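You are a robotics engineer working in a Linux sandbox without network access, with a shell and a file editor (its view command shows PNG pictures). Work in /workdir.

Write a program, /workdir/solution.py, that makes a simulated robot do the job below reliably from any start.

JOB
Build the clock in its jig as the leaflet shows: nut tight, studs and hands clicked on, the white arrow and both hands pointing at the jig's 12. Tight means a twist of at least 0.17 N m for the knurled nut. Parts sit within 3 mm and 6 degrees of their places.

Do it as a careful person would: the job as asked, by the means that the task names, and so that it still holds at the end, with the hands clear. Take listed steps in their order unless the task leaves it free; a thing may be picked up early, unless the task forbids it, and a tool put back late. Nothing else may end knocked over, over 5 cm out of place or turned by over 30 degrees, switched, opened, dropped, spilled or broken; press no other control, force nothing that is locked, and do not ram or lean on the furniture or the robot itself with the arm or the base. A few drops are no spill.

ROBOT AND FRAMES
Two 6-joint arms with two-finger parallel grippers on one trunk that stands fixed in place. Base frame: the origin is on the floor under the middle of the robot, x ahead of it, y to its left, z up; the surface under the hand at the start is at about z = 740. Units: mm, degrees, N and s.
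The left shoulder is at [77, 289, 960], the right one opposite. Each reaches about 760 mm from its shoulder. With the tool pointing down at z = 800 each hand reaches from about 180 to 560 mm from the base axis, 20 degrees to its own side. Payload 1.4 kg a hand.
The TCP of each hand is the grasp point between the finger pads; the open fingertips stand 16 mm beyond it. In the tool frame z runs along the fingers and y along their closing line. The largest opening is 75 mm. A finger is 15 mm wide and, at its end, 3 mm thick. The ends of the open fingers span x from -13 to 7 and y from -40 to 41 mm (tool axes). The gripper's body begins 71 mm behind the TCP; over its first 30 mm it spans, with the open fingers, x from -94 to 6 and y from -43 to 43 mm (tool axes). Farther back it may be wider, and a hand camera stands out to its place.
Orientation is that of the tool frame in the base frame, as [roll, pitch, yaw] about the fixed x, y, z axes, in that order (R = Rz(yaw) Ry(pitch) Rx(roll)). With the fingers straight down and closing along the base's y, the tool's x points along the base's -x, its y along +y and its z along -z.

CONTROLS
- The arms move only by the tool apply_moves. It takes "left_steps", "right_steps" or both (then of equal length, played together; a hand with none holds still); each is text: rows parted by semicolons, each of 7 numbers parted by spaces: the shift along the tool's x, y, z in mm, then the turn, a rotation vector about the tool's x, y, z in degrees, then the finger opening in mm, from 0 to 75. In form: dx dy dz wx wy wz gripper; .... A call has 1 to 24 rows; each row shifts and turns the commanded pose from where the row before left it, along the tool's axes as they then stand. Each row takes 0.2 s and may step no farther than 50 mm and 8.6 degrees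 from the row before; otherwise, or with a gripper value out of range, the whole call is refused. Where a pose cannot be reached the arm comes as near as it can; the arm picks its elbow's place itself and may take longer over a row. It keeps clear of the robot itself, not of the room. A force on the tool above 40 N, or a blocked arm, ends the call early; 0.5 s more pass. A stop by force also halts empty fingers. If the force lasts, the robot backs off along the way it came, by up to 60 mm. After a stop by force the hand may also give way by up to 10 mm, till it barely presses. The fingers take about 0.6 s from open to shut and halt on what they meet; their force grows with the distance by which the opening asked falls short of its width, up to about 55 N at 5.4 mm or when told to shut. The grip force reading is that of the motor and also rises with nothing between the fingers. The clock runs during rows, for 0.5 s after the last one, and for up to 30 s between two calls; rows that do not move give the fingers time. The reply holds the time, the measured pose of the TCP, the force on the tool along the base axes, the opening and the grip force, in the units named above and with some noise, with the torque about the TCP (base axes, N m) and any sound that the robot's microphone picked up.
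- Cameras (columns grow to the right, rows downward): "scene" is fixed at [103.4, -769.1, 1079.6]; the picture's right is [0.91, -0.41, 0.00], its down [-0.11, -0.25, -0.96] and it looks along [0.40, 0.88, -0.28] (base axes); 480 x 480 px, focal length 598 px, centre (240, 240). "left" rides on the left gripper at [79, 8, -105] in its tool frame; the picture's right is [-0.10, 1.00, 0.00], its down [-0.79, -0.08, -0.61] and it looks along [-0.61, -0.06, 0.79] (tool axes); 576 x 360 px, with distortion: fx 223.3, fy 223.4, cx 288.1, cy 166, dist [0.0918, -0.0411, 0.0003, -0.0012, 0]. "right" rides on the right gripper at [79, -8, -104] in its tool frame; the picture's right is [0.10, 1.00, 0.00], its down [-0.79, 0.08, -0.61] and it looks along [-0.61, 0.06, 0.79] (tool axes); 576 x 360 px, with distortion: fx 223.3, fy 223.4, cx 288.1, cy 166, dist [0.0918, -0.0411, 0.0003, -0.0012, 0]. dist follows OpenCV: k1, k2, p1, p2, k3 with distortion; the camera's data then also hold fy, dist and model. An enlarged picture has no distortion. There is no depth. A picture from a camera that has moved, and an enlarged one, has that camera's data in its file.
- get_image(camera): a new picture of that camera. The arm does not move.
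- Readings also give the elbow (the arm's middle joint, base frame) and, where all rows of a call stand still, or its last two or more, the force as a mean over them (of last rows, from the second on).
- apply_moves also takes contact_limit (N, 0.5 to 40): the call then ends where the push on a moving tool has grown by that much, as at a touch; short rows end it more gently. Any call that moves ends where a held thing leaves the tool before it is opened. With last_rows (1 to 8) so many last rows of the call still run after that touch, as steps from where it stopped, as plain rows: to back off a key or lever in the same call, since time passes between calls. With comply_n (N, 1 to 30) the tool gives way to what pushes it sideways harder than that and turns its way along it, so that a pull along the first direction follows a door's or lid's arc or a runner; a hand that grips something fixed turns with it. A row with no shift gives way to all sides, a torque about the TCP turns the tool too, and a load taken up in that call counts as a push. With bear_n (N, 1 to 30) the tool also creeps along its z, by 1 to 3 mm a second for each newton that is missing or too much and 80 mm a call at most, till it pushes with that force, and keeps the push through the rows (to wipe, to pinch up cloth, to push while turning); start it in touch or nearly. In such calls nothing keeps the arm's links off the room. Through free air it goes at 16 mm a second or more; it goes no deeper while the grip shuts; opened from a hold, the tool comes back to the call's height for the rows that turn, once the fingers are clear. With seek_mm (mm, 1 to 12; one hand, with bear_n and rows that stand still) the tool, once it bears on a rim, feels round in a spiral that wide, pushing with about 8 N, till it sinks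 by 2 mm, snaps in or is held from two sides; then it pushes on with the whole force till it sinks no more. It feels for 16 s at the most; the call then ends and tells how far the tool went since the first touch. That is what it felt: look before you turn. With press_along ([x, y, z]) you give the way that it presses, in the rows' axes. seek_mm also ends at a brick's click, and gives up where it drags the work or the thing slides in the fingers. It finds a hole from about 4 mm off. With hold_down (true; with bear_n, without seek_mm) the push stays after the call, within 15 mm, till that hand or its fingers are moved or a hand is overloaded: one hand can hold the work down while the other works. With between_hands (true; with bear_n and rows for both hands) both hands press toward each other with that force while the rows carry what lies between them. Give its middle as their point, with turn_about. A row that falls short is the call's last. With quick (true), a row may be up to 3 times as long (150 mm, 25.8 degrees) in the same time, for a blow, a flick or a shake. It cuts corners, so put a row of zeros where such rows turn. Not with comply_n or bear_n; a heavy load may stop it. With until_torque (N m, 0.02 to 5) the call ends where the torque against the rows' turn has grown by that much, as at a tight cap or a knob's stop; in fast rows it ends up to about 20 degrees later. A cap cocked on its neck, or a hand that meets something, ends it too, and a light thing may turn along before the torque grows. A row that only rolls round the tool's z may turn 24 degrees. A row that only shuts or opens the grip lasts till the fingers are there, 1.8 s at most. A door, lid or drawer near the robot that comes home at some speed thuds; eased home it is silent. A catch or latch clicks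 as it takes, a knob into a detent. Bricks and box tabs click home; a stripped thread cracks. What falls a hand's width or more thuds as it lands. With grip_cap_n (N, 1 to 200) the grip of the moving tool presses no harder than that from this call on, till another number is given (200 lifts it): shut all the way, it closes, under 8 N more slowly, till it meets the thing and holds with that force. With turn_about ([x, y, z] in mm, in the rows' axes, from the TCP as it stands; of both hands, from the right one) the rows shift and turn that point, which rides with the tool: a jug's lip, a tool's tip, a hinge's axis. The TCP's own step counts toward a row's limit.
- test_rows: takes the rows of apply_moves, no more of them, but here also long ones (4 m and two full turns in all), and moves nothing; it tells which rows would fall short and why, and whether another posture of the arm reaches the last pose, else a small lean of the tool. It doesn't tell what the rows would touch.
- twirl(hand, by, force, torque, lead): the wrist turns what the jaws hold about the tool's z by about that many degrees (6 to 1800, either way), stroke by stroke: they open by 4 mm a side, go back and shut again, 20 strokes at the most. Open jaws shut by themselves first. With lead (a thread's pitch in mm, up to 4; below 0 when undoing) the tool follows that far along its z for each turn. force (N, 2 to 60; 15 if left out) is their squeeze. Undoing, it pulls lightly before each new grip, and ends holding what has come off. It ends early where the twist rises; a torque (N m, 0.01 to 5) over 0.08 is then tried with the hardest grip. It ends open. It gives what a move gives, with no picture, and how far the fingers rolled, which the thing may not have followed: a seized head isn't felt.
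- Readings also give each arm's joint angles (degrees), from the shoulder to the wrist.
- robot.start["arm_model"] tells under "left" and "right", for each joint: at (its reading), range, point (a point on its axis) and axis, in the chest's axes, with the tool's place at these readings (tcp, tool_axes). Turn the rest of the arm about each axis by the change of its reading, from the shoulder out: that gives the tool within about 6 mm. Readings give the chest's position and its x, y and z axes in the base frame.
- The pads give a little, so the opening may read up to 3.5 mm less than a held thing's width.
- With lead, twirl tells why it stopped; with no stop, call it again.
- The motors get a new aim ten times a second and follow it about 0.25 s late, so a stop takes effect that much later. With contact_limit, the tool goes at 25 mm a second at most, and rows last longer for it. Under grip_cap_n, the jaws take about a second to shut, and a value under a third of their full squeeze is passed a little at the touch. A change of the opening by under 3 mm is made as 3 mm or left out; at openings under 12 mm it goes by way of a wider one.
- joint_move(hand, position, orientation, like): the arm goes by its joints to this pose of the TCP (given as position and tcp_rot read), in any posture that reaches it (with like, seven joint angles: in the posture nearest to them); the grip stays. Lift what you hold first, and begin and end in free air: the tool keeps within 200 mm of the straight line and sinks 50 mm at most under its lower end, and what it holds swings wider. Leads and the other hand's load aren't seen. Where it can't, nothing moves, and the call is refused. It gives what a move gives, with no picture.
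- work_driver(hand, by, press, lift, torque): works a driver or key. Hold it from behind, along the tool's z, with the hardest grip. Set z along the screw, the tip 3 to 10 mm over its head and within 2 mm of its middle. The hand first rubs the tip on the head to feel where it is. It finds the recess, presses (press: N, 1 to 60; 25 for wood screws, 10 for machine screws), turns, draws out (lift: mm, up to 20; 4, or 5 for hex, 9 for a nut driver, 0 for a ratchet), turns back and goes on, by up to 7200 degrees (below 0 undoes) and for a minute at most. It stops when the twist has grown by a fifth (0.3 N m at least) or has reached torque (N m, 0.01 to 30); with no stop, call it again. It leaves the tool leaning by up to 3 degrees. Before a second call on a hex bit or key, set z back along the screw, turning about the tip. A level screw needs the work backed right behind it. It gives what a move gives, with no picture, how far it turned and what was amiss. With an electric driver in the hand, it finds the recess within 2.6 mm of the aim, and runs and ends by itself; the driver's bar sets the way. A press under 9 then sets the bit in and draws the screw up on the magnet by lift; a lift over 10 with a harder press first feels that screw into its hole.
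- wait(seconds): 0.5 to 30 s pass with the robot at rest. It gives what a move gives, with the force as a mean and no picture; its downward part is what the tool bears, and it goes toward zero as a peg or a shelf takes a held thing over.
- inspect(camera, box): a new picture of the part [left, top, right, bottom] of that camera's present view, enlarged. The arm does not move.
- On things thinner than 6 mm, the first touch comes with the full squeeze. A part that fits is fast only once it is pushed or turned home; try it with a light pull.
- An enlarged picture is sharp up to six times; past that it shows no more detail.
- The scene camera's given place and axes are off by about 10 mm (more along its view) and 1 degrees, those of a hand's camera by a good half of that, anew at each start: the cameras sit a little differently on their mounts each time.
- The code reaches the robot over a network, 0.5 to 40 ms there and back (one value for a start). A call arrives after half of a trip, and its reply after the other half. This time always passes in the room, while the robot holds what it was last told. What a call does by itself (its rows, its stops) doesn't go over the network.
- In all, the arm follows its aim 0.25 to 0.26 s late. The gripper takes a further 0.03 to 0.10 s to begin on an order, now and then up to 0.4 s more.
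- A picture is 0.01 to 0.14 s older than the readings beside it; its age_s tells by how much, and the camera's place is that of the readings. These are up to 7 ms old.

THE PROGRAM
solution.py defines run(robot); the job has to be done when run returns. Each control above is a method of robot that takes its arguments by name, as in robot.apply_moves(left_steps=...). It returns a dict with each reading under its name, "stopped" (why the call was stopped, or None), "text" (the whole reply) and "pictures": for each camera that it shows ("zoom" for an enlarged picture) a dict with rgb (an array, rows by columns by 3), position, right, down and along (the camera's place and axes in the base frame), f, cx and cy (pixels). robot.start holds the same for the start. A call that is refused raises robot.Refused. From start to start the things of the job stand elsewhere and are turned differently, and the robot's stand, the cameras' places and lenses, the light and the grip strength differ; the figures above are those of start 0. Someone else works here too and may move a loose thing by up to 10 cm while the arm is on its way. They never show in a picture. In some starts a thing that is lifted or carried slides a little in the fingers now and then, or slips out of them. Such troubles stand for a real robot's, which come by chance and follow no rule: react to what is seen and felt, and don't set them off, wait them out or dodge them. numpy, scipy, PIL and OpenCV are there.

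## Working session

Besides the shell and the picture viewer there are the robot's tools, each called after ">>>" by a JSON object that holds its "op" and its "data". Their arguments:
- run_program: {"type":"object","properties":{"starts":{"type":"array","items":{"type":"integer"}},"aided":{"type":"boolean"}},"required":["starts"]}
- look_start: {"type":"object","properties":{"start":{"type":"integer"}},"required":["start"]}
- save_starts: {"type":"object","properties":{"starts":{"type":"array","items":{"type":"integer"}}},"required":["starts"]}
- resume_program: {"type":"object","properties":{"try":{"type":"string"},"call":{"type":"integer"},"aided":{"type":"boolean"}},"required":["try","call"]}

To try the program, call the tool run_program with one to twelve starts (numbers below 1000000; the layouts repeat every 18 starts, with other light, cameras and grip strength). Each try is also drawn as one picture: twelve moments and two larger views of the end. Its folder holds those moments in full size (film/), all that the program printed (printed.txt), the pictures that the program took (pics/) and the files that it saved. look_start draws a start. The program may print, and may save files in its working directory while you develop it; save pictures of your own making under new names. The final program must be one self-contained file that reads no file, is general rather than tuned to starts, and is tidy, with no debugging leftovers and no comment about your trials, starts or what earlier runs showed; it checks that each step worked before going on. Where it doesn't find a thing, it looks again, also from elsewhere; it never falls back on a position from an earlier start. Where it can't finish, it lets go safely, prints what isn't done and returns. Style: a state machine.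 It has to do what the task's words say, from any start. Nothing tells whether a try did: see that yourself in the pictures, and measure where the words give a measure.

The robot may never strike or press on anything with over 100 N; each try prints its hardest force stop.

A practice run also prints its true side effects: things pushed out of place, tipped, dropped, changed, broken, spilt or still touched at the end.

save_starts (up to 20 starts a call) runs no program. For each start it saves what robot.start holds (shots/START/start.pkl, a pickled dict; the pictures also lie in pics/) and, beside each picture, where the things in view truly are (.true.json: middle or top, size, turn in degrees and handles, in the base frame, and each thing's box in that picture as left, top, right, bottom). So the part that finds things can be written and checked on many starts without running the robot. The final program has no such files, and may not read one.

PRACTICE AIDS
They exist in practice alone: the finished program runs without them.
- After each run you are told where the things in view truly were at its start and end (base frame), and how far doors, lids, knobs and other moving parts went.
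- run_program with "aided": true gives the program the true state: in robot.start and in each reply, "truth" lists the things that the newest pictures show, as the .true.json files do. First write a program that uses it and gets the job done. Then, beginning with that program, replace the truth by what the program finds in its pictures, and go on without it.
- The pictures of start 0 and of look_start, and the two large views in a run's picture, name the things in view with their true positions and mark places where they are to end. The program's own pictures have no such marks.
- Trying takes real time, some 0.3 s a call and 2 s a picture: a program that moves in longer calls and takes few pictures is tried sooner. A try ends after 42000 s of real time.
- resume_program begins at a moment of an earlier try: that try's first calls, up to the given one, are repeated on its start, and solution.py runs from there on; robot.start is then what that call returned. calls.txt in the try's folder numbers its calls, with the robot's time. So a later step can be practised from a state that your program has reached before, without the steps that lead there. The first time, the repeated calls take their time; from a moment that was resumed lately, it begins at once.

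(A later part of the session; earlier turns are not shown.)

```bash
cd /workdir && cat src/vision.py src/arm.py src/calib.py
```

```text
# ---------------------------------------------------------------- pictures

def camera_pose(picture):
    pose = shift(*picture['position'])
    axes = np.c_[picture['right'], picture['down'], picture['along']]
    pose[:3, :3] = Rotation.from_matrix(axes).as_matrix()
    return pose


class View:
    """An enlarged picture of a hand camera, with the place that it was taken from."""

    BINS = 8

    def __init__(self, arm, picture):
        self.arm, self.joints = arm, arm.joints
        self.eye, self.tool = arm.camera(), arm.pose()
        self.focal, self.centre = picture['f'], np.array([picture['cx'], picture['cy']]) - 0.5
        lab = cv2.cvtColor(picture['rgb'].astype(np.float32) / 255, cv2.COLOR_RGB2Lab)
        self.lab = cv2.GaussianBlur(lab, (0, 0), 0.9)
        self.size = np.array(lab.shape[1::-1])
        steps = self.lab[::4, 2::4] - self.lab[::4, :-2:4]
        self.grain = 1.0 + 1.5 * np.median(np.linalg.norm(steps, axis=2))
        self.clear = np.pad(np.ones(self.size[::-1] - 6, np.uint8), 3)
        self.screens = []       # solids, each with its pose, that may stand in front of what is sought

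    def cover(self, shape, pose, margin):
        """Marks the pixels that this shape hides."""
        for solid in shape.solids:
            corners = apply(pose, solid.corners)
            if self.depth(corners).min() > 15:
                cv2.fillConvexPoly(self.clear, self.hull(corners), 0)
                cv2.polylines(self.clear, [self.hull(corners)], True, 0, 2 * round(margin) + 1)

    def hull(self, points):
        return cv2.convexHull(self.project(points).round().astype(np.int32))

    def tint(self, points):
        """The middling colour between these points."""
        inside = cv2.fillConvexPoly(np.zeros_like(self.clear), self.hull(points), 1) & self.clear
        return np.median(self.lab[inside > 0], axis=0) if inside.any() else np.zeros(3)

    def depth(self, points):
        return (points - at(self.eye)) @ self.eye[:3, 2]

    def scale(self, point):
        """Pixels for each mm at this point."""
        return self.focal / max(self.depth(point), 10)

    def project(self, points):
        local = (points - at(self.eye)) @ self.eye[:3, :3]
        return local[..., :2] / np.maximum(local[..., 2:], 1) * self.focal + self.centre

    def ground(self, pixels, height):
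        """Where the rays of these pixels meet the level plane at this height."""
        flat = (np.asarray(pixels, float) - self.centre) / self.focal
        rays = flat @ self.eye[:3, :2].T + self.eye[:3, 2]
        return at(self.eye) + rays * (height - self.eye[2, 3]) / np.minimum(rays[..., 2:], -1e-3)

    def index(self, pixels):
        whole = np.clip(np.round(pixels), 0, self.size - 1).astype(int)
        return whole[..., 1], whole[..., 0]

    def shows(self, points):
        return self.clear[self.index(self.project(points))] > 0

    def contour(self, points, along):
        """The pixels of these edge points, the edges' normals in the picture, and their pixels for each mm."""
        pixels = self.project(points)
        runs = self.project(points + along) - pixels
        lengths = np.hypot(runs[..., 0], runs[..., 1]) + 1e-9
        return pixels, runs[..., ::-1] * [1, -1] / lengths[..., None], lengths

    def outline(self, shape, pose):
        points, along = shape.outline(apply(inverse(pose), at(self.eye)))
        points, along = apply(pose, points), along @ pose[:3, :3].T
        for solid, place in self.screens:
            shows = ~solid.hides(apply(inverse(place), points), apply(inverse(place), at(self.eye)), 0.6)
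            points, along = points[shows], along[shows]
        return points, along

    def nearest_edges(self, pixels, normals, reach):
        """How far along each normal the likeliest edge lies, and how plain it is (0 to 1)."""
        offsets = np.arange(-round(reach) - 1, round(reach) + 1.1, 0.5)
        spots = (pixels[:, None] + offsets[:, None] * normals[:, None]).astype(np.float32)
        colours = cv2.remap(self.lab, spots[..., 0], spots[..., 1], cv2.INTER_CUBIC,
                            borderMode=cv2.BORDER_REPLICATE)
        slope = np.linalg.norm(colours[:, 2:] - colours[:, :-2], axis=2)
        before, here, after, offsets = slope[:, :-2], slope[:, 1:-1], slope[:, 2:], offsets[2:-2]
        peaks = (here >= before) & (here > after) & (self.clear[self.index(spots[:, 2:-2])] > 0)
        merit = peaks * here / (here + 2 * self.grain) * np.exp(-(offsets / reach) ** 2)
        best = np.arange(len(pixels)), merit.argmax(axis=1)
        before, here, after = before[best], here[best], after[best]
        fine = 0.25 * np.clip((before - after) / (before - 2 * here + after - 1e-9), -1, 1)
        return offsets[best[1]] + fine, peaks[best] * here ** 2 / (here ** 2 + self.grain ** 2)

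    def edge_maps(self, slack):
        """For each direction of the normal: how plain an edge lies within slack pixels."""
        dx, dy = (cv2.Sobel(self.lab, -1, *order, scale=1 / 8) for order in ((1, 0), (0, 1)))
        xx, xy, yy = (np.einsum('ijk,ijk->ij', a, b) for a, b in ((dx, dx), (dx, dy), (dy, dy)))
        power = xx + yy + 1e-6
        plain = self.clear * power / (power + np.float32(1.5 * self.grain) ** 2)
        width = 2 * round(slack) + 1
        maps = []
        for angle in np.arange(self.BINS, dtype=np.float32) * np.pi / self.BINS:
            c, s = np.cos(angle), np.sin(angle)
            share = (c * c * xx + 2 * c * s * xy + s * s * yy) / power
            spread = cv2.dilate(plain * np.maximum(4 * share - 3, 0), np.ones((width, width)))
            maps.append(cv2.blur(spread, (width, width)))
        return np.where(self.clear > 0, maps, 0.3)

    def blobs(self, colour, radius):
        """The pixels of spots of about this radius that are nearer to the colour than their ground."""
        shrink = 6 / radius
        like = -np.linalg.norm((self.lab - np.float32(colour)) * np.float32([0.8, 1.3, 1.3]), axis=2)
        like = cv2.resize(like, None, fx=shrink, fy=shrink, interpolation=cv2.INTER_AREA)
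        odd = cv2.morphologyEx(like, cv2.MORPH_TOPHAT, cv2.getStructuringElement(cv2.MORPH_ELLIPSE, (19, 19)))
        odd = cv2.GaussianBlur(cv2.morphologyEx(odd, cv2.MORPH_OPEN, np.ones((3, 3))), (0, 0), 3)
        peaks = (odd >= cv2.dilate(odd, np.ones((9, 9)))) & (odd > 3.5)
        pixels = (np.argwhere(peaks)[np.argsort(-odd[peaks]), ::-1] + 0.5) / shrink
        return pixels[self.clear[self.index(pixels)] > 0]

    def facing(self, pose, mark, period, screen=None):
        """Turns the pose by whole periods till the mark lies on white print; also tells how clearly."""
        middle = mark.mean(axis=0)
        edge = np.vstack(np.linspace(mark, np.roll(mark, 1, axis=0), 20)) - middle
        inside = middle + np.vstack([share * edge for share in (0.25, 0.5, 0.75)])
        poses, contrasts = [pose @ rz(yaw) for yaw in range(0, 360, period)], []
        for turned in poses:
            light, ground = (self.lab[self.index(self.project(apply(turned, spots)))][:, 0]
                             for spots in (inside, middle + edge + 4 * unit(edge)))
            shows = self.shows(apply(turned, inside))
            if screen:
                shows &= ~screen.hides(inside, apply(inverse(turned), at(self.eye)))
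            contrasts.append(np.percentile(light[shows], 75) - np.median(ground) if shows.mean() > 0.3 else 0)
        return poses[np.argmax(contrasts)], np.ptp(np.sort(contrasts)[-2:])


# score: how much of the outline lies on edges; weakest: the same for its worst sides; evidence: the
# length of outline that speaks for the pose, less that against it; seen: how much is in the picture.
Match = collections.namedtuple('Match', 'pose score weakest evidence seen information')


def scan(view, shape, guesses, radius, step, keep, slide):
    """Slides each guessed pose over a disc; returns the few that lie best on the picture's edges."""
    line = np.arange(-round(radius / step), round(radius / step) + 1) * step
    shifts = np.array([(x, y) for x in line for y in line if np.hypot(x, y) <= radius + step / 2])
    shifts = shifts @ slide[:3, :2].T
    maps = view.edge_maps(0.6 * step * view.scale(at(guesses[0])))
    found = []
    for pose in guesses:
        points, along = view.outline(shape, pose)
        if not len(points):
            continue
        some = np.linspace(0, len(points) - 1, min(len(points), 45 + round(shape.radius / 3))).astype(int)
        pixels, normals, _ = view.contour(points[some] + shifts[:, None], along[some])
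        bins = np.round(np.arctan2(normals[..., 1], normals[..., 0]) * view.BINS / np.pi).astype(int)
        scores = maps[(bins % view.BINS, *view.index(pixels))].mean(axis=1)
        for _ in range(keep):
            best = scores.argmax()
            found.append((scores[best], shift(*shifts[best]) @ pose))
            scores = scores * (np.linalg.norm(shifts - shifts[best], axis=1) > 2.5 * step)
    return [pose for _, pose in sorted(found, key=lambda entry: -entry[0])[:keep]]


def fit(view, shape, guess, spread, reaches=(10, 7, 5, 3, 2, 2), axes=SAME):
    """Draws the shape's outline onto the edges in the view.

    spread: how far the guess may be off, as shifts along and turns about the given axes.
    """
    frame = shift(*at(guess) - at(axes)) @ axes
    seat, step, prior = inverse(frame) @ guess, np.zeros(6), np.diag(1 / np.square(spread))
    outline, along = view.outline(shape, guess)
    whole = len(shape.outline(apply(inverse(guess), at(view.eye)))[0]) if view.screens else len(outline)
    coarse = max(1, view.scale(at(guess)) / 5)
    for reach in coarse * np.array(reaches):
        pose = frame @ from_step(step) @ seat
        moved = pose @ inverse(guess)
        shown = view.shows(apply(moved, outline))
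        if not shown.any():
            return Match(pose, 0, 0, 0, 0, np.zeros((6, 6)))
        points = apply(moved, outline[shown])
        pixels, normals, lengths = view.contour(points, along[shown] @ moved[:3, :3].T)
        offsets, plain = view.nearest_edges(pixels, normals, reach)
        inward = -((pixels - view.centre) * normals).sum(axis=1)
        rates = np.c_[view.focal * normals, inward] @ view.eye[:3, :3].T / view.depth(points)[:, None]
        turns = np.radians(np.cross(points - at(pose), rates))
        rates = np.c_[rates @ frame[:3, :3], turns @ frame[:3, :3]]
        weights = plain / (1 + (2.5 * offsets / reach) ** 2) ** 2 / (reach / coarse) ** 2
        information = rates.T @ (rates * weights[:, None])
        step += np.linalg.solve(information + prior, rates.T @ (offsets * weights) - prior @ step)
    lengths = lengths / view.scale(at(guess))
    support = lengths * plain * np.exp(-(offsets / (1.5 * coarse)) ** 2)
    sides = (bearing((pixels - pixels.mean(axis=0)).T) % 360 // 45).astype(int) % 8
    shares = (np.bincount(sides, support, 8) + 0.25) / (np.bincount(sides, lengths, 8) + 0.5)
    return Match(frame @ from_step(step) @ seat, support.sum() / (lengths.sum() + 3), np.sort(shares)[:3].mean(),
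                 support.sum() - 0.3 * lengths.sum(), shown.sum() / whole, information)


def best_of(matches):
    return max(matches, key=lambda match: match.score * min(1.0, 0.4 + match.seen))


def locate(view, shape, guesses, radius, spread, keep=3, slide=SAME, axes=SAME):
    """The best fit of the shape within that radius of any guess, in the x-y plane of slide."""
    starts = scan(view, shape, guesses, radius, max(0.7, radius / 22, shape.radius / 45), keep, slide)
    return best_of(fit(view, shape, start, spread, axes=axes) for start in starts + guesses[:1])


# ---------------------------------------------------------------- arms

JOINT_RANGE = np.array([[-140, -80, 30, -86, -86, -116], [140, 112, 170, 86, 86, 116]], float)
SPARE = np.array([1.5, 1.5, 6, 1.5, 1.5, 1.5])               # beyond that range, for corrections
STIFFNESS = np.radians([80, 80, 80, 15, 10, 10])            # N m for each degree off the aim
FRICTION = np.array([0.3, 1.1, 0.8, 0.75, 0.5, 0.5])        # degrees by which a joint trails its aim
DITHER = np.array([0.9, 2.4, 2.2, 2.6, 2.0, 1.8])           # a swing that frees each joint
FLEX = np.array([0, 0.04, 0.08, 0.3, 0.6, 0])               # degrees of sag for each N m
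PLAY = np.array([0, 0, 0, 0.12, 0.07, 0])
STRIDE = np.array([6, 6, 6, 6, 6, 7.5])                     # degrees in a row, on the way
TUCKED = np.array([12, 92, 70, 0])                          # the middle joints of an arm that is drawn in
SHOULDER = np.eye(6)[1]
TOOL = shift(44, 0, 166.3)
# How far a reading may be off: joint offsets, the camera's mount, the shift and lean of the foot.
ERROR_SPREAD = np.array([1, 1, 1, 3, 3, 3, 5, 5, 5, 0.6, 0.6, 0.6, 8, 8, 8, 0.6, 1])


def links(joints):
    """The frames of the six joints and of the tool, from the arm's foot."""
    a, b, c, d, e, f = joints
    steps = [rz(a), shift(20) @ ry(b), shift(z=264) @ ry(c), shift(-60, 0, 245) @ ry(d),
             shift(z=74) @ rx(e), rz(f), TOOL]
    return np.array(list(itertools.accumulate(steps, np.matmul)))


def joint_axes(frames):
    return frames[range(6), :3, [2, 1, 1, 1, 0, 2]]


def joints_for(tools, least_elbow=15):
    """The joints that bring the tool to each of these poses, or as near as the stretched arm gets."""
    x, y, z = np.moveaxis(tools[..., :3, 3] - tools[..., :3, :3] @ at(TOOL), -1, 0)
    swing = np.arctan2(y, x)
    first, second, third = np.moveaxis(tools[..., :3, :3], (-2, -1), (0, 1))
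    out, across = np.cos(swing) * first + np.sin(swing) * second, np.cos(swing) * second - np.sin(swing) * first
    pitch = np.arctan2(out[2], third[2]) % (2 * np.pi)
    flange = np.cos(pitch) * out - np.sin(pitch) * third
    ahead, above = np.hypot(x, y) - 20 - 74 * np.sin(pitch), z - 74 * np.cos(pitch)
    upper, fore, crook = 264, np.hypot(60, 245), np.arctan2(60, 245)
    bend = np.arccos(np.clip((ahead ** 2 + above ** 2 - upper ** 2 - fore ** 2) / (2 * upper * fore), -1, 1))
    bend = np.maximum(bend, np.radians(least_elbow) - crook)
    shoulder = np.arctan2(ahead, above) - np.arctan2(fore * np.sin(bend), upper + fore * np.cos(bend))
    return np.degrees(np.stack([swing, shoulder, bend + crook, pitch - shoulder - bend - crook,
                                -np.arcsin(np.clip(across[2], -1, 1)), np.arctan2(-flange[1], flange[0])], axis=-1))


def sag(joints):
    """How far the arm's own weight bends each joint beyond its motor."""
    frames = links(joints)
    places = frames[:, :3, 3]
    masses = np.array([0, 1.4, 1.0, 0.45, 1.1, 0])[:, None]
    middles = (places[:-1] + places[1:]) / 2
    middles[3:5] = places[3:5] + [[50], [70]] * frames[3:5, :3, 2]
    beyond = np.cumsum(np.c_[masses * middles, masses][::-1], axis=0)[::-1]
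    levers, axes = beyond[:, :3] - beyond[:, 3:] * places[:6], joint_axes(frames)
    torques = 9.81e-3 * (levers[:, 0] * axes[:, 1] - levers[:, 1] * axes[:, 0])
    return FLEX * torques + PLAY * np.tanh(torques / 0.05)


def room(joints):
    """Degrees left to the nearest end of a joint."""
    return np.minimum(joints - JOINT_RANGE[0], JOINT_RANGE[1] - joints).min(axis=-1)


class Arm:
    """One arm: its readings, the aim of its motors, and the errors found in its readings."""

    def __init__(self, robot, side):
        self.robot, self.side = robot, side
        self.outward = 1 if side == 'left' else -1
        self.foot = shift(60, 300 * self.outward, 960)
        self.errors, self.load, self.snapped = np.zeros(len(ERROR_SPREAD)), None, False
        self.take(robot.start)
        self.aim, self.opening, self.bias, self.gain = self.joints, OPEN, np.zeros(6), 0.7
        self.lens = robot.start['pictures'][side]
        self.mount = inverse(self.as_read(self.joints)) @ camera_pose(self.lens)

    def take(self, reply):
        pose = shift(*reply[self.side + '_position'])
        pose[:3, :3] = Rotation.from_euler('xyz', reply[self.side + '_tcp_rot'], degrees=True).as_matrix()
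        self.joints = joints_for(inverse(self.foot) @ pose)
        self.gap = reply[self.side + '_finger_gap']
        self.force = np.array(reply.get(self.side + '_mean force', reply[self.side + '_wrist_force']))
        self.torque = np.array(reply[self.side + '_wrist_torque'])
        self.text = reply.get('text', '')
        self.snapped |= 'snap' in self.text

    def as_read(self, joints):
        return self.foot @ links(joints)[-1]

    def true_foot(self):
        return self.foot @ from_step([*self.errors[12:], 0])

    def true_mount(self):
        return self.mount @ from_step(self.errors[6:12])

    def pose(self, joints=None):
        """Where the tool truly is at these readings."""
        joints = self.joints if joints is None else joints
        return self.true_foot() @ links(joints + self.errors[:6] + sag(joints))[-1]

    def camera(self, joints=None):
        return self.pose(joints) @ self.true_mount()

    def solve_roughly(self, poses):
        elbow = JOINT_RANGE[0, 2] - SPARE[2] + self.errors[2]
        return joints_for(inverse(self.true_foot()) @ poses, elbow) - self.errors[:6]

    def solve(self, pose):
        """The readings at which the tool truly has this pose."""
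        joints = self.solve_roughly(pose)
        return joints - sag(joints)

    def look(self, point=None, width=None, masked=True):
        """A picture of about that many mm round the point; without a point, the whole view."""
        size = np.array(self.lens['rgb'].shape[1::-1], float)
        middle = half = size / 2
        if point is not None:
            local = apply(inverse(self.camera()), point)
            flat = local[:2] / max(local[2], 10)
            square = min(flat @ flat, 1.5)
            flat *= 1 + self.lens['dist'][0] * square + self.lens['dist'][1] * square ** 2
            half = size / 2 * np.clip(self.lens['f'] * width / max(local[2], 10) / size[1], 1 / 6, 1)
            middle = np.clip(self.lens['f'] * flat + [self.lens['cx'], self.lens['cy']], half, size - half)
        box = [round(float(edge)) for edge in (*(middle - half), *(middle + half))]
        picture = self.robot.inspect(camera=self.side, box=box)['pictures']['zoom']
        self.joints = joints_for(inverse(self.foot) @ camera_pose(picture) @ inverse(self.mount))
        view = View(self, picture)
        if masked:
            view.cover(gripper(round(self.gap)), view.tool, 2 + view.focal / 300)
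        return view

    def rows(self, path):
        """The rows that take the aim through these joints."""
        rows, start = [], self.aim
        for end in path:
            for count in itertools.count(1 + int(np.abs(end - start).max() / 8)):
                poses = [self.as_read(joints) for joints in np.linspace(start, end, count + 1)]
                steps = np.array([to_step(inverse(a) @ b) for a, b in zip(poses, poses[1:])])
                if (np.linalg.norm(steps.reshape(-1, 2, 3), axis=2) < [40, 8]).all():
                    break
            rows += [' '.join(f'{value:.4f}' for value in (*step, self.opening)) for step in steps]
            start = end
        return rows

    def send(self, path, **options):
        path = np.clip(path, JOINT_RANGE[0] - SPARE, JOINT_RANGE[1] + SPARE)
        rows = self.rows(path)
        for first in range(0, len(rows), 24):
            steps = {self.side + '_steps': '; '.join(rows[first:first + 24])}
            reply = self.robot.apply_moves(**steps, **options)
            self.take(reply)
            if reply['stopped'] or 'out of reach' in self.text:
                self.anchor()
                raise Trouble(f"the {self.side} arm was stopped: {reply['stopped'] or 'out of reach'}")
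        self.aim = np.array(path[-1])

    def anchor(self):
        """Sets the aim of the motors to where the arm is, so that it is known again."""
        self.aim = self.joints
        pose = self.as_read(self.aim)
        angles = Rotation.from_matrix(pose[:3, :3]).as_euler('xyz', degrees=True)
        try:
            self.take(self.robot.joint_move(hand=self.side, position=at(pose).tolist(), orientation=angles.tolist()))
        except self.robot.Refused:
            pass

    def jacobian(self, joints):
        """The shift of the fingertips for each degree of each joint."""
        frames = links(joints + self.errors[:6])
        return np.radians(np.cross(joint_axes(frames), apply(frames[-1], [0, 0, 16]) - frames[:6, :3, 3]))

    def lean(self, joints, force):
        """How far the aim must lie beyond the joints for the fingertips to push with this force."""
        return np.degrees(self.jacobian(joints)) @ force / 1000 / STIFFNESS

    def swing(self, joints):
        """A swing of all joints beyond their friction that hardly moves the fingertips."""
        signs = np.array([(1, *rest) for rest in itertools.product(BOTH, repeat=5)])
        shifts = signs * (DITHER - FRICTION) @ self.jacobian(joints)
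        return DITHER * signs[np.linalg.norm(shifts, axis=1).argmin()]

    def set_opening(self, opening, **options):
        self.opening = float(np.clip(opening, 0, OPEN))
        self.send([self.aim] * 3, **options)

    def relax(self):
        """Stops pushing."""
        self.send([self.joints + self.bias])

    def way(self, pose, floor, tuck):
        """A path to the pose that keeps the gripper above the floor and draws the arm in by a share."""
        goal = self.solve(pose)
        path = []
        for share in np.linspace(0, 1, 2 + int(np.abs((goal - self.aim) / STRIDE).max() + 6 * tuck)):
            joints = self.aim + share * (goal - self.aim)
            joints[1:5] += tuck * np.sin(np.pi * share) * (TUCKED - joints[1:5])
            between = self.pose(joints)
            short = floor - lowest(between, gripper(OPEN).corners)
            path.append(self.solve(raised(between, short)) if short > 0 else joints)
        return path + [goal]

    def travel(self, path):
        self.send(path + path[-1:])
        self.anchor()
        self.bias, self.gain = np.zeros(6), 0.7

    def glide(self, pose, step=10):
        """Goes along a straight line, by that many mm a row."""
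        start = self.pose(self.aim - self.bias)
        whole = to_step(inverse(start) @ pose)
        shares = np.linspace(0, 1, 2 + int(np.linalg.norm(whole) / step))[1:]
        self.send([self.solve(start @ from_step(share * whole)) + self.bias for share in shares])

    def learn(self, pose):
        """Takes a share of this miss into the bias; the share shrinks as the misses average out."""
        self.bias = self.bias + self.gain * np.clip(self.solve(pose) - self.joints, -2.5, 2.5)
        self.gain = max(0.3, self.gain / (1 + self.gain))

    def settle(self, pose, force=(0, 0, 0), swings=9):
        """Goes straight to a near pose in fading swings, which leave each joint amid its friction."""
        start, goal = self.aim, self.solve(pose) + self.bias
        swing = self.swing(goal)
        goal = goal + self.lean(goal, force)
        lead = int(np.linalg.norm(to_step(inverse(self.as_read(start)) @ self.as_read(goal))) / 6)
        self.send([start + (goal - start) * min(1, (i + lead + 1) / (lead + 1))
                   + swing * (-1) ** i * min(1, 1 - i / swings) for i in range(-lead, swings + 1)])

    def reach(self, pose, level=1.0, upright=1.5, tries=4):
        """Settles at the pose till the readings agree with it within these distances."""
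        for _ in range(tries):
            self.settle(pose)
            self.learn(pose)
            miss = apply(self.pose(), TIP[0]) - apply(pose, TIP[0])
            if np.hypot(*miss[:2]) < level and abs(miss[2]) < upright:
                break

    def arc_over(self, pose, height):
        """The pose that high over this one from which the shoulder alone lowers the tool into it."""
        joints = self.solve(pose)
        return self.pose(joints + SHOULDER * height / self.jacobian(joints)[1, 2])

    def lower(self, height):
        """Sinks to that height, or onto what is in the way, while all joints but the shoulder stick."""
        turn = (height - self.pose()[2, 3]) / self.jacobian(self.joints)[1, 2]
        turn += (self.joints + self.bias + FRICTION - self.aim)[1]
        self.send([self.aim + SHOULDER * part for part in np.linspace(0, turn, 2 + int(abs(turn) / 0.5))[1:]])

    def stir(self, pose, down, side, turns=3):
        """Pushes down at the pose while a fading push goes round and round it."""
        goal = self.solve(pose) + self.bias
        swing, count = self.swing(goal), 7 * turns
        self.send([goal + self.lean(goal, apply(rz(360 / 7 * i), [side * (1 - (i / count) ** 2), 0, -down]))
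                   + 0.6 * swing * (-1) ** i * (i < count) for i in range(count + 1)])


# ---------------------------------------------------------------- calibration

Sighting = collections.namedtuple('Sighting', 'arm joints landmark seen weight')


class Calibration:
    """Finds the errors of both arms, and the places of the landmarks, from pictures of them."""

    def __init__(self, arms):
        self.arms, self.sightings = arms, []

    def add(self, view, landmark, match):
        """A sighting of a landmark, or else of the fingers."""
        lever = np.eye(6)
        lever[:3, 3:] = np.radians(np.cross(np.eye(3), at(match.pose) - at(view.eye))).T
        wobble = np.diag(np.square([0.3] * 3 + [0.1] * 3)) * (1 if landmark else 0.01)
        doubt = np.linalg.inv(match.information + 1e-4 * np.eye(6)) + lever @ wobble @ lever.T
        weight = np.linalg.cholesky(np.linalg.inv(doubt)).T @ np.kron(np.eye(2), match.pose[:3, :3])
        self.sightings.append(Sighting(view.arm, view.joints, landmark, inverse(view.eye) @ match.pose, weight))
        self.solve()

    def misfit(self, sighting):
        arm = sighting.arm
        place = inverse(arm.pose(sighting.joints)) @ sighting.landmark.pose if sighting.landmark else SAME
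        return sighting.weight @ to_step(inverse(arm.true_mount() @ sighting.seen) @ place)

    def solve(self):
        places = {s.landmark: s.landmark.pose for s in self.sightings if s.landmark}
        split = len(self.arms) * len(ERROR_SPREAD)

        def residuals(values):
            for arm, errors in zip(self.arms, np.split(values[:split], len(self.arms))):
                arm.errors = errors.copy()
            for landmark, (x, y, yaw) in zip(places, values[split:].reshape(-1, 3)):
                landmark.pose = places[landmark] @ shift(x, y) @ rz(yaw)
            return np.concatenate([arm.errors / ERROR_SPREAD for arm in self.arms]
                                  + [self.misfit(sighting) for sighting in self.sightings])

        values = np.concatenate([arm.errors for arm in self.arms] + [np.zeros(3 * len(places))])
        now = residuals(values)
        rates = np.array([residuals(values + step) - now for step in 0.01 * np.eye(len(values))]).T / 0.01
        trust = np.ones(len(now))
        for _ in range(8):
            values = values - np.linalg.lstsq(rates * trust[:, None], now * trust, rcond=None)[0]
            now = residuals(values)
            trust[split:] = np.repeat((1 + np.square(now[split:]).reshape(-1, 6).sum(axis=1) / 30) ** -0.5, 6)

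    def agreeing(self, arm):
        return sum(s.arm is arm and np.linalg.norm(self.misfit(s)) < 9 for s in self.sightings)
```

```bash
cd /workdir && cat src/cell.py src/parts.py src/plan.py
```

```text
# ---------------------------------------------------------------- the table and what stands on it

CARRY = TABLE + 105         # above everything that stands on the table

Landmark = collections.namedtuple('Landmark', 'shape height yaws')
LANDMARKS = {
    'tray': Landmark(TRAY, 0, range(-28, 29, 4)),
    'jig': Landmark(JIG, 0, range(0, 360, 6)),
    'face': Landmark(FACE, STAND_TOP, range(0, 30, 5)),
    'stand': Landmark(STAND, 0, range(-90, 90, 4)),
    'leaflet': Landmark(LEAFLET, 0, range(-24, 25, 3)),
}


class Displaced(Trouble):
    """A big thing is not where it was last seen."""


class Thing:
    """Something on the table, where it was last seen, and what is mounted on it."""

    def __init__(self, name, shape, pose):
        self.name, self.shape, self.pose, self.mounted = name, shape, pose, []

    def move(self, pose):
        for thing in self.mounted:
            thing.move(pose @ inverse(self.pose) @ thing.pose)
        self.pose = pose

    def distance(self, points):
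        return self.shape.distance(apply(inverse(self.pose), points))


class Cell:
    """Both arms and the things between which they move."""

    def __init__(self, robot):
        self.left, self.right = self.arms = [Arm(robot, side) for side in ('left', 'right')]
        self.calibration = Calibration(self.arms)
        self.things = []
        self.tray = self.jig = self.face = self.stand = self.leaflet = None

    def support(self, points):
        """The height of the top on which a loose part would lie at each point."""
        heights = np.full(len(points), TABLE)
        for thing in (self.tray, self.jig, self.face, self.stand):
            local = apply(inverse(thing.pose), points)
            for solid in thing.shape.solids:
                local[:, 2] = top = solid.corners[-1, 2]
                heights = np.maximum(heights, (solid.distance(local) < 0.01) * (thing.pose[2, 3] + top))
        return heights

    def clearance(self, shape, pose, but=()):
        """The least distance between this shape and anything else."""
        points = apply(pose, shape.cloud)
        least = points[:, 2].min() - TABLE
        for thing in self.things:
            near = np.linalg.norm(points - apply(thing.pose, thing.shape.middle), axis=1) < thing.shape.radius + 30
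            if near.any() and thing not in but:
                inside = shape.distance(apply(inverse(pose) @ thing.pose, thing.shape.cloud)).min()
                least = min(least, min(inside, thing.distance(points[near]).min()) - 15 * (thing is self.leaflet))
        return least

    def clear(self, arm, joints, gap, margin, but=()):
        """Whether the arm at these joints has that much room round the gripper."""
        hand = gripper(round(gap))
        own = np.vstack([apply(arm.as_read(joints), hand.cloud), apply(arm.foot @ links(joints)[3], WRIST.cloud)])
        return (PLATFORM.distance(own).min() > 9
                and self.clearance(hand, arm.pose(joints), [*but, arm.load]) >= margin
                and self.clearance(WRIST, arm.true_foot() @ links(joints + arm.errors[:6])[3]) >= 12)

    def free(self, arm, pose, gap, margin, but=()):
        joints = arm.solve(pose)
        return room(joints) >= 0 and self.clear(arm, joints, gap, margin, but)

    def take_to(self, arm, pose, floor=CARRY):
        for tuck in (0, 0.3, 0.6, 1):
            path = arm.way(pose, floor, tuck)
            if all(self.clear(arm, joints, arm.gap, 8) for joints in path[1:-2]):
                break
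        arm.travel(path)

    def park(self, arm):
        rest = shift(230, 470 * arm.outward, 990) @ pointing(45 * arm.outward, 0)
        if np.linalg.norm(at(arm.pose()) - at(rest)) > 60:
            self.take_to(arm, rest, CARRY + 20)

    def go(self, arm, pose, floor=CARRY):
        """Takes this arm to the pose, once the other one is out of its way."""
        self.park(self.right if arm is self.left else self.left)
        self.take_to(arm, pose, floor)

    def viewpoint(self, arm, point, distance, turn=0, tilt=0, roll=0):
        """A pose in which the camera faces the point, as nearly as it can from the given side."""
        straight = bearing(point - at(arm.foot))
        changes = itertools.product(range(-120, 121, 15), range(-30, 51, 5), range(0, 241, 40))
        for more_turn, more_tilt, farther in sorted(changes, key=lambda c: abs(c[0]) / 2 + abs(c[1]) + c[2] / 4):
            axes = pointing(straight + turn + more_turn, tilt + more_tilt) @ rx(roll)
            pose = shift(*point) @ axes @ shift(*(np.array([0.4, 0, -0.92]) * (distance + farther) - at(arm.mount)))
            if pose[2, 3] > CARRY and room(arm.solve_roughly(pose)) > 0 and self.free(arm, pose, OPEN, 20):
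                return pose
        raise Trouble(f'the {arm.side} camera has no view of {np.round(point)}')

    def face_toward(self, arm, point, *side):
        arm.opening = OPEN
        self.go(arm, self.viewpoint(arm, point, *side))

    def look(self, arm, shape, pose, margin, but=None):
        """A picture of this shape's place that knows which other things stand in front of it."""
        view = arm.look(apply(pose, shape.middle), 2 * (shape.radius + margin))
        for thing in self.things:
            local = inverse(thing.pose)
            points, eye = apply(local @ pose, shape.cloud), apply(local, at(view.eye))
            view.screens += [(solid, thing.pose) for solid in thing.shape.solids
                             if thing is not but and solid.hides(points, eye, 0.6).any()]
        return view

    def refit(self, arm, thing, radius=8, yaws=(0,)):
        """Where a big thing stands as this arm sees it now, which cancels what is left of its errors."""
        view = self.look(arm, thing.shape, thing.pose, radius - 0.1 * thing.shape.radius, thing)
        match = locate(view, thing.shape, [thing.pose @ rz(yaw) for yaw in yaws], radius, [4, 4, 3, 1, 1, 2], 2)
        if match.score < 0.42 or match.seen < 0.2:
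            raise Displaced(f'the {thing.name} is not where it was')
        thing.move(level(match.pose, thing.pose[2, 3]))
        return match.pose


# ---------------------------------------------------------------- survey

def sight_fingers(cell, arm):
    """Finds how the camera sits on its mount from a picture of the open fingers."""
    arm.opening = OPEN
    for x, y in ((330, 330), (380, 150), (300, 430)):
        cell.go(arm, shift(x, y * arm.outward, CARRY + 50) @ pointing(0, 0))
        view = arm.look(apply(arm.pose(), [7, 0, 0]), 85, masked=False)
        guesses = [shift(*view.eye[:3, 2] * depth) @ view.tool for depth in range(-21, 22, 3)]
        match = locate(view, OPEN_FINGERS, guesses, 20, ERROR_SPREAD[6:12], slide=view.eye)
        if match.score > 0.62:
            return cell.calibration.add(view, None, match)
    raise Trouble(f'the {arm.side} camera does not make out its fingers')


def discover(cell, arm, name, near, but=None):
    """Looks over the table, from one place after another, till the landmark shows."""
    shape, height, yaws = LANDMARKS[name]
    wide = shape in (LEAFLET, STAND)
    spread = [20, 20, 3, 0.5, 0.5, 5] if wide else [20, 20, 15, 4, 4, 5]
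    for x, y, turn in ((0, 0, 0), (-60, -130, 20), (-60, 130, -20), (90, 0, 50), (0, -300, 0), (0, 300, 0)):
        spot = shift(near[0] + x, near[1] + y, TABLE + height)
        cell.face_toward(arm, at(spot), 430, turn, 20 * (shape is LEAFLET))
        view = cell.look(arm, shape, spot, 1000, but)
        match = locate(view, shape, [spot @ rz(yaw) for yaw in yaws], 200, spread, 10)
        view = cell.look(arm, shape, match.pose, 10, but)
        match = best_of(fit(view, shape, match.pose @ rz(yaw), spread, (12, 10, 8, 6, 4, 3, 2, 2))
                        for yaw in range(0, 360, 90 if shape is JIG else 360))
        if match.score > (0.45 if shape is LEAFLET else 0.55) and match.seen > (0.28 if wide or but else 0.6):
            return view, match
    raise Trouble(f'the {name} is nowhere to be seen')


def add_landmark(cell, arm, name, near):
    view, match = discover(cell, arm, name, near)
    thing = Thing(name, LANDMARKS[name].shape, level(match.pose, TABLE + LANDMARKS[name].height))
    cell.things.append(thing)
    if thing.shape not in (LEAFLET, STAND):
        cell.calibration.add(view, thing, match)
    return thing


def sight(cell, arm, thing, *sides):
    """More pictures of a landmark, to calibrate the arm by; each side is distance, turn, tilt and roll."""
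    for side in sides:
        middle = apply(thing.pose, thing.shape.middle / 2)
        cell.face_toward(arm, middle, *side)
        view = arm.look(middle, 250)
        match = locate(view, thing.shape, [thing.pose @ rz(yaw) for yaw in (0, -4, -2, 2, 4)], 45, [10, 10, 10, 3, 3, 3])
        match = fit(view, thing.shape, match.pose, [10, 10, 10, 3, 3, 3])
        if match.score > 0.55 and match.seen > 0.5:
            cell.calibration.add(view, thing, match)


def survey(cell):
    """Finds the landmarks, working outward from the jig, and calibrates both arms on them."""
    left, right = cell.arms
    cell.things, cell.calibration = [], Calibration(cell.arms)
    for arm in cell.arms:
        arm.anchor()
    sight_fingers(cell, left)
    cell.jig = add_landmark(cell, left, 'jig', at(left.foot) + [440, -110, 0])
    sight(cell, left, cell.jig, (330, 40, 10))
    cell.face = add_landmark(cell, left, 'face', at(cell.jig.pose) + [-40, 320, 0])
    cell.leaflet = add_landmark(cell, left, 'leaflet', at(cell.jig.pose) + [200, 0, 0])
    sight(cell, left, cell.face, (230, 80, 0, 10), (280, -30, -15, -10), (220, -70, 25))
    cell.stand = add_landmark(cell, left, 'stand', at(cell.face.pose))
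    sight(cell, left, cell.jig, (230, -90, 5, 10), (220, -20, 30, -10), (300, 10, -15), (230, 90, 15))
    cell.tray = add_landmark(cell, left, 'tray', at(cell.jig.pose) + [-100, -280, 0])
    sight(cell, left, cell.tray, (240, 60, 10), (240, -50, 20))
    sight_fingers(cell, right)
    view, match = discover(cell, right, 'tray', at(cell.tray.pose), cell.tray)
    cell.calibration.add(view, cell.tray, match)
    sight(cell, right, cell.tray, (300, 50, 10), (230, 100, 5, 10), (260, 20, -20, -10), (220, -30, 25), (230, -95, 10))
    sight(cell, right, cell.jig, (260, -40, 20), (260, 40, 20))
    for arm in cell.arms:
        if cell.calibration.agreeing(arm) < 6:
            raise Trouble(f'the pictures of the {arm.side} camera do not agree')


# ---------------------------------------------------------------- loose parts

@dataclasses.dataclass(eq=False)
class Kind:
    name: str
    shape: Shape
    colour: tuple           # in Lab
    width: float            # between the fingers
    low: float              # height of the fingertips above its underside
    squeeze: float
    entry: float            # how far above its seat it first meets the hole or the shaft
    home: float             # how far above its seat it is surely in
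    proud: float            # how far above its seat it may be left
    count: int = 1
    leans: tuple = (0,)     # the ways in which it can lie
    pointed: bool = False   # it has a 12 of its own
    snaps: bool = False

    @property
    def body(self):
        return self.shape.solids[0].corners

    @property
    def slides(self):
        """Whether it slides down the shaft by itself."""
        return not (self.snaps or self.pointed)

    @property
    def opening(self):
        return self.width + 14

    def stances(self):
        """Its poses on a flat top, with the middle of its body over the origin."""
        poses = [rz(yaw) @ ry(lean) @ shift(*-self.body.mean(axis=0)) for lean in self.leans
                 for yaw in range(0, 360, 8 if self.pointed else 20 if lean % 180 else 360)]
        return [raised(pose, -lowest(pose, self.shape.corners)) for pose in poses]

    def has_colour(self, tint, leeway=1.0):
        chroma, wanted = np.hypot(*tint[1:]), np.hypot(*self.colour[1:])
        if wanted < 20:
            return chroma < 17 * leeway and abs(tint[0] - self.colour[0]) < 50 * leeway
        return chroma > 0.45 * wanted / leeway and abs(bearing(tint[1:]) - bearing(self.colour[1:])) < 22 * leeway


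WHITE, BRASS = (100, 0, 2), (80, 0, 54)
MOVEMENTS = Kind('movement', MOVEMENT, (15, 0, -2), 8, 23, 50, NEST_TOP - PLATE_TOP, 4.5, 3, pointed=True)
GASKETS = Kind('gasket', GASKET, (50, 0, -8), 26.5, -3, 18, 40, 16, 3)
WASHERS = Kind('washer', WASHER, BRASS, 24, -3.5, 20, 30, 8, 3)
NUTS = Kind('nut', NUT, WHITE, 21.5, 2.5, 40, 22, 3, 6.5, leans=(0, 90))
QUARTER_STUDS = Kind('quarter stud', QUARTER_STUD, BRASS, 16, 3, 40, PEG, 3.5, 0.7, 4, (0, 40, 90, 180), snaps=True)
HOUR_STUDS = Kind('hour stud', HOUR_STUD, WHITE, 12, 3, 40, PEG, 3.5, 0.7, 8, (0, 50, 90, 180), snaps=True)
HOUR_HANDS = Kind('hour hand', HOUR_HAND, (68, 30, 46), 15, 3, 40, 17, 5, 0.7, pointed=True, snaps=True)
MINUTE_HANDS = Kind('minute hand', MINUTE_HAND, (92, -22, 68), 15, 3, 40, 8, 4.5, 0.7, pointed=True, snaps=True)
STUDS = (QUARTER_STUDS, HOUR_STUDS)
KINDS = (MOVEMENTS, HOUR_HANDS, MINUTE_HANDS, GASKETS, WASHERS, NUTS, *STUDS)


class Part(Thing):
    def __init__(self, kind, match):
        super().__init__(kind.name, kind.shape, match.pose)
        self.kind, self.score, self.seated = kind, match.score, False

    def middle(self):
        return apply(self.pose, self.kind.body.mean(axis=0))


class Finder:
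    """Finds the loose parts, and tells how each one lies."""

    def __init__(self, cell):
        self.cell = cell
        self.sides = collections.deque([(0, -10), (50, 5), (-50, 5)])

    def parts(self, kind):
        return [thing for thing in self.cell.things if thing.shape is kind.shape]

    def guesses(self, kind, spot):
        cell = self.cell
        poses = [shift(*spot[:2], cell.support([spot])[0]) @ stance for stance in kind.stances()]
        holes = [cell.tray.pose @ hole for hole in RACK_HOLES] + [cell.face.pose @ hole for hole in FACE_HOLES]
        for hole in holes:
            if kind in STUDS and apart(at(hole), spot) < 9:
                poses[0] = shift(*spot[:2], hole[2, 3])
        return poses

    def recognise(self, arm, kind, spot, radius, part=None):
        """The best fit of a part of this kind near the spot, if it is good enough."""
        guesses = ([part.pose] if part else []) + self.guesses(kind, spot)
        view = self.cell.look(arm, kind.shape, guesses[0], radius + 8 + 30 * kind.pointed, part)
        spread = [4, 4, 5, 8, 8, 6] if kind is MOVEMENTS else [4, 4, 1, 0.3, 0.3, 6]
        step = max(1.1, radius / 13)
        starts = scan(view, kind.shape, guesses, radius, step, 5, SAME)
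        starts += [start for guess in (*guesses[:2], guesses[-1]) for start in scan(view, kind.shape, [guess], radius, step, 1, SAME)]
        match = max((fit(view, kind.shape, start, spread) for start in starts + guesses[:1]),
                    key=lambda match: match.evidence * match.score * (1 - 0.25 * (25 < lean_of(match.pose) < 65)))
        if kind is MOVEMENTS:
            pose = fit(view, kind.shape, match.pose, spread, (20, 15, 10, 7, 5, 3)).pose
            match = fit(view, kind.shape, view.facing(pose, LETTERING, 90, Shape(SHAFT))[0], spread)
        return match if self.credible(view, kind, match, 0.4 if part else 0.7) else None

    @staticmethod
    def credible(view, kind, match, seen):
        return (match.score > (0.57 if kind.pointed else 0.48) and match.weakest > 0.3 and match.seen > seen
                and kind.has_colour(view.tint(apply(match.pose, kind.body))))

    def vacant(self, point, margin, but=None):
        return all(thing.distance([point])[0] > (margin if isinstance(thing, Part) else -1)
                   for thing in self.cell.things if thing is not but)

    def confirm(self, arm, part):
        """Looks where the part was last seen; forgets it if it is not there."""
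        match = self.recognise(arm, part.kind, part.middle(), 12, part)
        if match:
            part.pose = match.pose
        if not match or not self.vacant(part.middle(), -4, part):
            self.cell.things.remove(part)
        return part in self.cell.things

    def comb(self, arm, point, kinds):
        """Takes a closer look at each spot round the point that has the colour of a missing part."""
        view = arm.look(point, 250)
        view.cover(LEAFLET, self.cell.leaflet.pose, 8)
        for kind in kinds:
            size, height = np.ptp(kind.body[:, 0]) / 2, kind.body[:, 2].mean() + 2
            for pixel in view.blobs(kind.colour, (size + 2) * view.scale(point))[:16]:
                ray = np.array([view.ground(pixel, TABLE + height + rise) for rise in range(50, -1, -1)])
                spot = ray[np.argmax(self.cell.support(ray) > ray[:, 2] - height - 0.5)]
                if (len(self.parts(kind)) < kind.count + 2 * (kind in STUDS) and self.vacant(spot, 4)
                        and spot[0] > 130 and kind.has_colour(view.tint(spot + circle(0.7 * size, 0)), 1.15)):
                    match = self.recognise(arm, kind, spot, 4 + 0.7 * kind.shape.radius)
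                    if match and self.vacant(Part(kind, match).middle(), 3):
                        self.cell.things.append(Part(kind, match))

    def search(self, kinds, near, enough, most=30):
        """Combs the table patch by patch, outward from the given point, till there are enough parts."""
        cell, (turn, tilt) = self.cell, self.sides[0]
        self.sides.rotate()
        patches = [apply(cell.tray.pose, [x, y, 0]) for x in (-45, 160) for y in range(-180, 800, 200)]
        patches += [apply(cell.tray.pose, [310, y, 0]) for y in (-180, 20)]
        patches = [[*near[:2], TABLE]] + [patch for patch in patches if apart(patch, near) > 50]
        for point in np.array(sorted(patches, key=lambda patch: apart(patch, near))[:most]):
            if not enough():
                arm = cell.left if point[1] > 20 else cell.right
                cell.face_toward(arm, point, 330, turn - bearing(point - at(arm.foot)) / 2, tilt)
                self.comb(arm, point, kinds)


# ---------------------------------------------------------------- grasps and routes

# Where a part can be left: on a flat top, or else in a hole or on the shaft of its base.
Rest = collections.namedtuple('Rest', 'pose base')
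Grasp = collections.namedtuple('Grasp', 'arm rest pose')
HOVER = 35.0


def pinch(point, heading, tilt):
    """The tool's pose when its fingertips reach down to the point."""
    pose = shift(*point) @ pointing(heading, tilt) @ shift(-np.interp(tilt, [-33, 0, 50], [-4, 1.5, 7]), 0, -16)
    return raised(pose, point[2] - lowest(pose, TIP))


def stance_of(kind, pose):
    """The yaw of a part, and which of its ways of lying this is."""
    return bearing(pose[:, 1]) - 90, min(kind.leans, key=lambda lean: abs(lean - lean_of(pose)))


def cheapest_chain(source, target, cost, goals, allowed):
    """A* over the edges from node 0 to a goal; the costly test of an edge is made only when it is used."""
    to_go = np.full(max(source.max(), target.max(), *goals) + 1, np.inf)
    to_go[goals] = 0
    for _ in range(10):
        np.minimum.at(to_go, source, cost + to_go[target])
    queue, done = [(0, 0, 0, [])], set()
    while queue:
        _, spent, node, chain = heapq.heappop(queue)
        if node not in done and (not chain or allowed(chain[-1])):
            if node in goals:
                return chain
            done.add(node)
            for edge in np.flatnonzero(source == node):
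                if to_go[target[edge]] < np.inf:
                    total = spent + cost[edge]
                    heapq.heappush(queue, (total + 1.02 * to_go[target[edge]], total, target[edge], chain + [edge]))
    return None


class Planner:
    """Plans how a part gets to a seat: which arm takes it how, and where it is laid down for a new grasp."""

    TWISTS, TILTS = np.mgrid[0:360:10, -40:61:5].reshape(2, -1)
    PINCHES = np.array([pinch((0, 0, 0), *way) for way in zip(TWISTS, TILTS)])

    def __init__(self, cell):
        self.cell, self.mishaps = cell, []

    def clearings(self, part):
        """A few flat, empty places between the things on the table."""
        cell = self.cell
        corners = np.vstack([apply(thing.pose, thing.shape.corners) for thing in (cell.tray, cell.jig, cell.stand)])
        bounds = ConvexHull(corners[:, :2]).equations
        grid = np.mgrid[260:560:15, -330:480:15, 0:1].reshape(3, -1).T.astype(float)
        around = np.vstack([circle(share * (0.5 * part.shape.radius + 21), 0, corners=16) for share in (0.3, 0.65, 1)])
        points = (grid[:, None] + around).reshape(-1, 3)
        heights = cell.support(points)
        points[:, 2] = heights + 4
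        empty = (points[:, :2] @ bounds[:, :2].T + bounds[:, 2]).max(axis=1) < 0
        for thing in cell.things:
            if thing is not part and (thing is cell.leaflet or isinstance(thing, Part)):
                near = apart(points.T, at(thing.pose)) < 2 * thing.shape.radius + 15
                empty[near] &= thing.distance(points[near]) > 15
        heights, chosen = heights.reshape(len(grid), -1), []
        grid[:, 2] = heights[:, 0]
        flat = (np.ptp(heights, axis=1) < 1) & (grid[:, 2] < TABLE + BOARD_TOP + 1)
        for spot in sorted(grid[flat & empty.reshape(len(grid), -1).all(axis=1)], key=lambda s: apart(s, (370, 20))):
            if len(chosen) < 6 and all(apart(spot, other) > 75 for other in chosen):
                chosen.append(spot)
        return chosen

    def relays(self, part):
        kind, tray, rests = part.kind, self.cell.tray, []
        stances = [rz(yaw) @ shift(-kind.shape.middle[0]) for yaw in range(0, 360, 30 if kind.pointed else 360)]
        if kind in STUDS:
            others = [thing for thing in self.cell.things if isinstance(thing, Part) and thing is not part]
            rests = [Rest(tray.pose @ hole, tray) for hole in RACK_HOLES
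                     if all(apart(at(tray.pose @ hole), other.middle()) > 25 for other in others)]
            stances = [shift(z=kind.width / 2) @ rz(yaw) @ ry(90) for yaw in range(0, 360, 30)]
        return rests + [Rest(shift(*spot) @ stance, None) for spot in self.clearings(part) for stance in stances]

    def options(self, kind, arm, rest):
        """The grasps of this arm that reach the rest, as rows of twist, tilt against the part, hold and cost."""
        yaw, lean = stance_of(kind, rest.pose)
        poses = shift(*apply(rest.pose, [0, 0, kind.low])) @ rz(yaw) @ self.PINCHES
        joints = arm.solve_roughly(poses)
        space = np.minimum(room(joints), room(arm.solve_roughly(raised(poses, HOVER + kind.entry / 2))) + 2)
        tilts = wrap(self.TILTS + np.where(self.TWISTS == 180, -lean, lean))
        askew = (self.TWISTS % 180 > 0) & (lean % 180 > 0)
        cost = np.interp(self.TILTS, [-40, -25, -10, 10, 25, 35, 45, 60], [4.5, 2, 1.3, 1, 1.2, 1.6, 2.3, 4.8])
        cost += np.maximum(14 - space, 0) / 8 + (joints[:, 4] / 70) ** 2 + (joints[:, 5] / 250) ** 2
        cost += askew * (0.5 + (self.TWISTS % 90 > 0))
        if kind.pointed and kind.snaps:     # the camera has to see the blade beside the fingers
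            cost += np.interp(np.abs(wrap(self.TWISTS)), [0, 10, 40, 60, 140], [0.4, 1.5, 1.5, 0.3, 0])
        for mishap in self.mishaps:
            if apart(at(mishap), at(rest.pose)) < 35:
                cost += 1.5 * np.exp(-np.square(poses - mishap)[:, :3, :3].sum(axis=(1, 2)) / 0.3)
        holds = (36 * (arm is self.cell.right) + (askew | kind.pointed) * self.TWISTS // 10) * 72 + tilts // 5 % 72
        return np.c_[self.TWISTS, tilts, holds, cost][space > 2.5]

    def tool_pose(self, kind, rest, twist, tilt):
        yaw, lean = stance_of(kind, rest.pose)
        floor = lowest(rest.pose, kind.shape.corners)
        if kind.low < 0 and not rest.base:  # a ring on a narrow block is taken deeper
            floor -= 8 * (np.median(self.cell.support(at(rest.pose) + circle(16, 0))) < floor - 5)
        pose = rest.pose @ pinch((0, 0, kind.low - (lean == 90)), twist, tilt)
        if lean == 180 or (lean and (twist % 180 or abs(tilt) > 80)):
            own_tilt = wrap(tilt + (lean if twist == 180 else -lean))
            pose = pinch(apply(rest.pose, kind.body.mean(axis=0)), yaw + twist, own_tilt)
        sunk = floor - lowest(pose, TIP)
        return raised(pose, sunk) if sunk > 0 or lean >= 90 or (lean and twist % 180) else pose

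    def roomy(self, part, grasp):
        heights_and_gaps = [(2.5, part.kind.opening), (HOVER, part.kind.opening), (2.5, part.kind.width)]
        return all(self.cell.free(grasp.arm, raised(grasp.pose, height), gap, 0.5, [part])
                   for height, gap in heights_and_gaps + [(4.5, part.kind.opening + 4)])

    def route(self, part, goals):
        """The grasps that bring the part to one of the goals: by turns one takes it and one leaves it."""
        kind, arms = part.kind, self.cell.arms
        rests = [Rest(part.pose, None)] + goals + self.relays(part)
        tables = {(r, a): self.options(kind, arm, rest) for r, rest in enumerate(rests) for a, arm in enumerate(arms)}
        table = np.vstack([np.c_[np.tile(key, (len(rows), 1)), rows] for key, rows in tables.items()])
        (places, sides, twists, tilts, holds), costs = table[:, :5].astype(int).T, table[:, 5]
        options = np.arange(len(table))
        edges = [(places, len(rests) + holds, costs, options)]
        for slack in range(-20, 21, 5) if len(kind.leans) > 1 else [0]:     # at a relay it may be let go aslant
            fits = places > (len(goals) if slack else 0)
            slanted = holds - holds % 72 + (holds + slack // 5) % 72
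            edges.append([row[fits] for row in (len(rests) + slanted, places, costs + (slack / 18) ** 2, options)])
        source, target, cost, option = map(np.concatenate, zip(*edges))

        @functools.lru_cache(maxsize=None)
        def grasp(i):
            rest = rests[places[i]]
            found = Grasp(arms[sides[i]], rest, self.tool_pose(kind, rest, twists[i], tilts[i]))
            return found if self.roomy(part, found) else None

        chain = cheapest_chain(source, target, cost, list(range(1, len(goals) + 1)), lambda edge: grasp(option[edge]))
        if not chain:
            raise Trouble(f'no grasp brings the {kind.name} to its place')
        return [grasp(option[edge]) for edge in chain]
```

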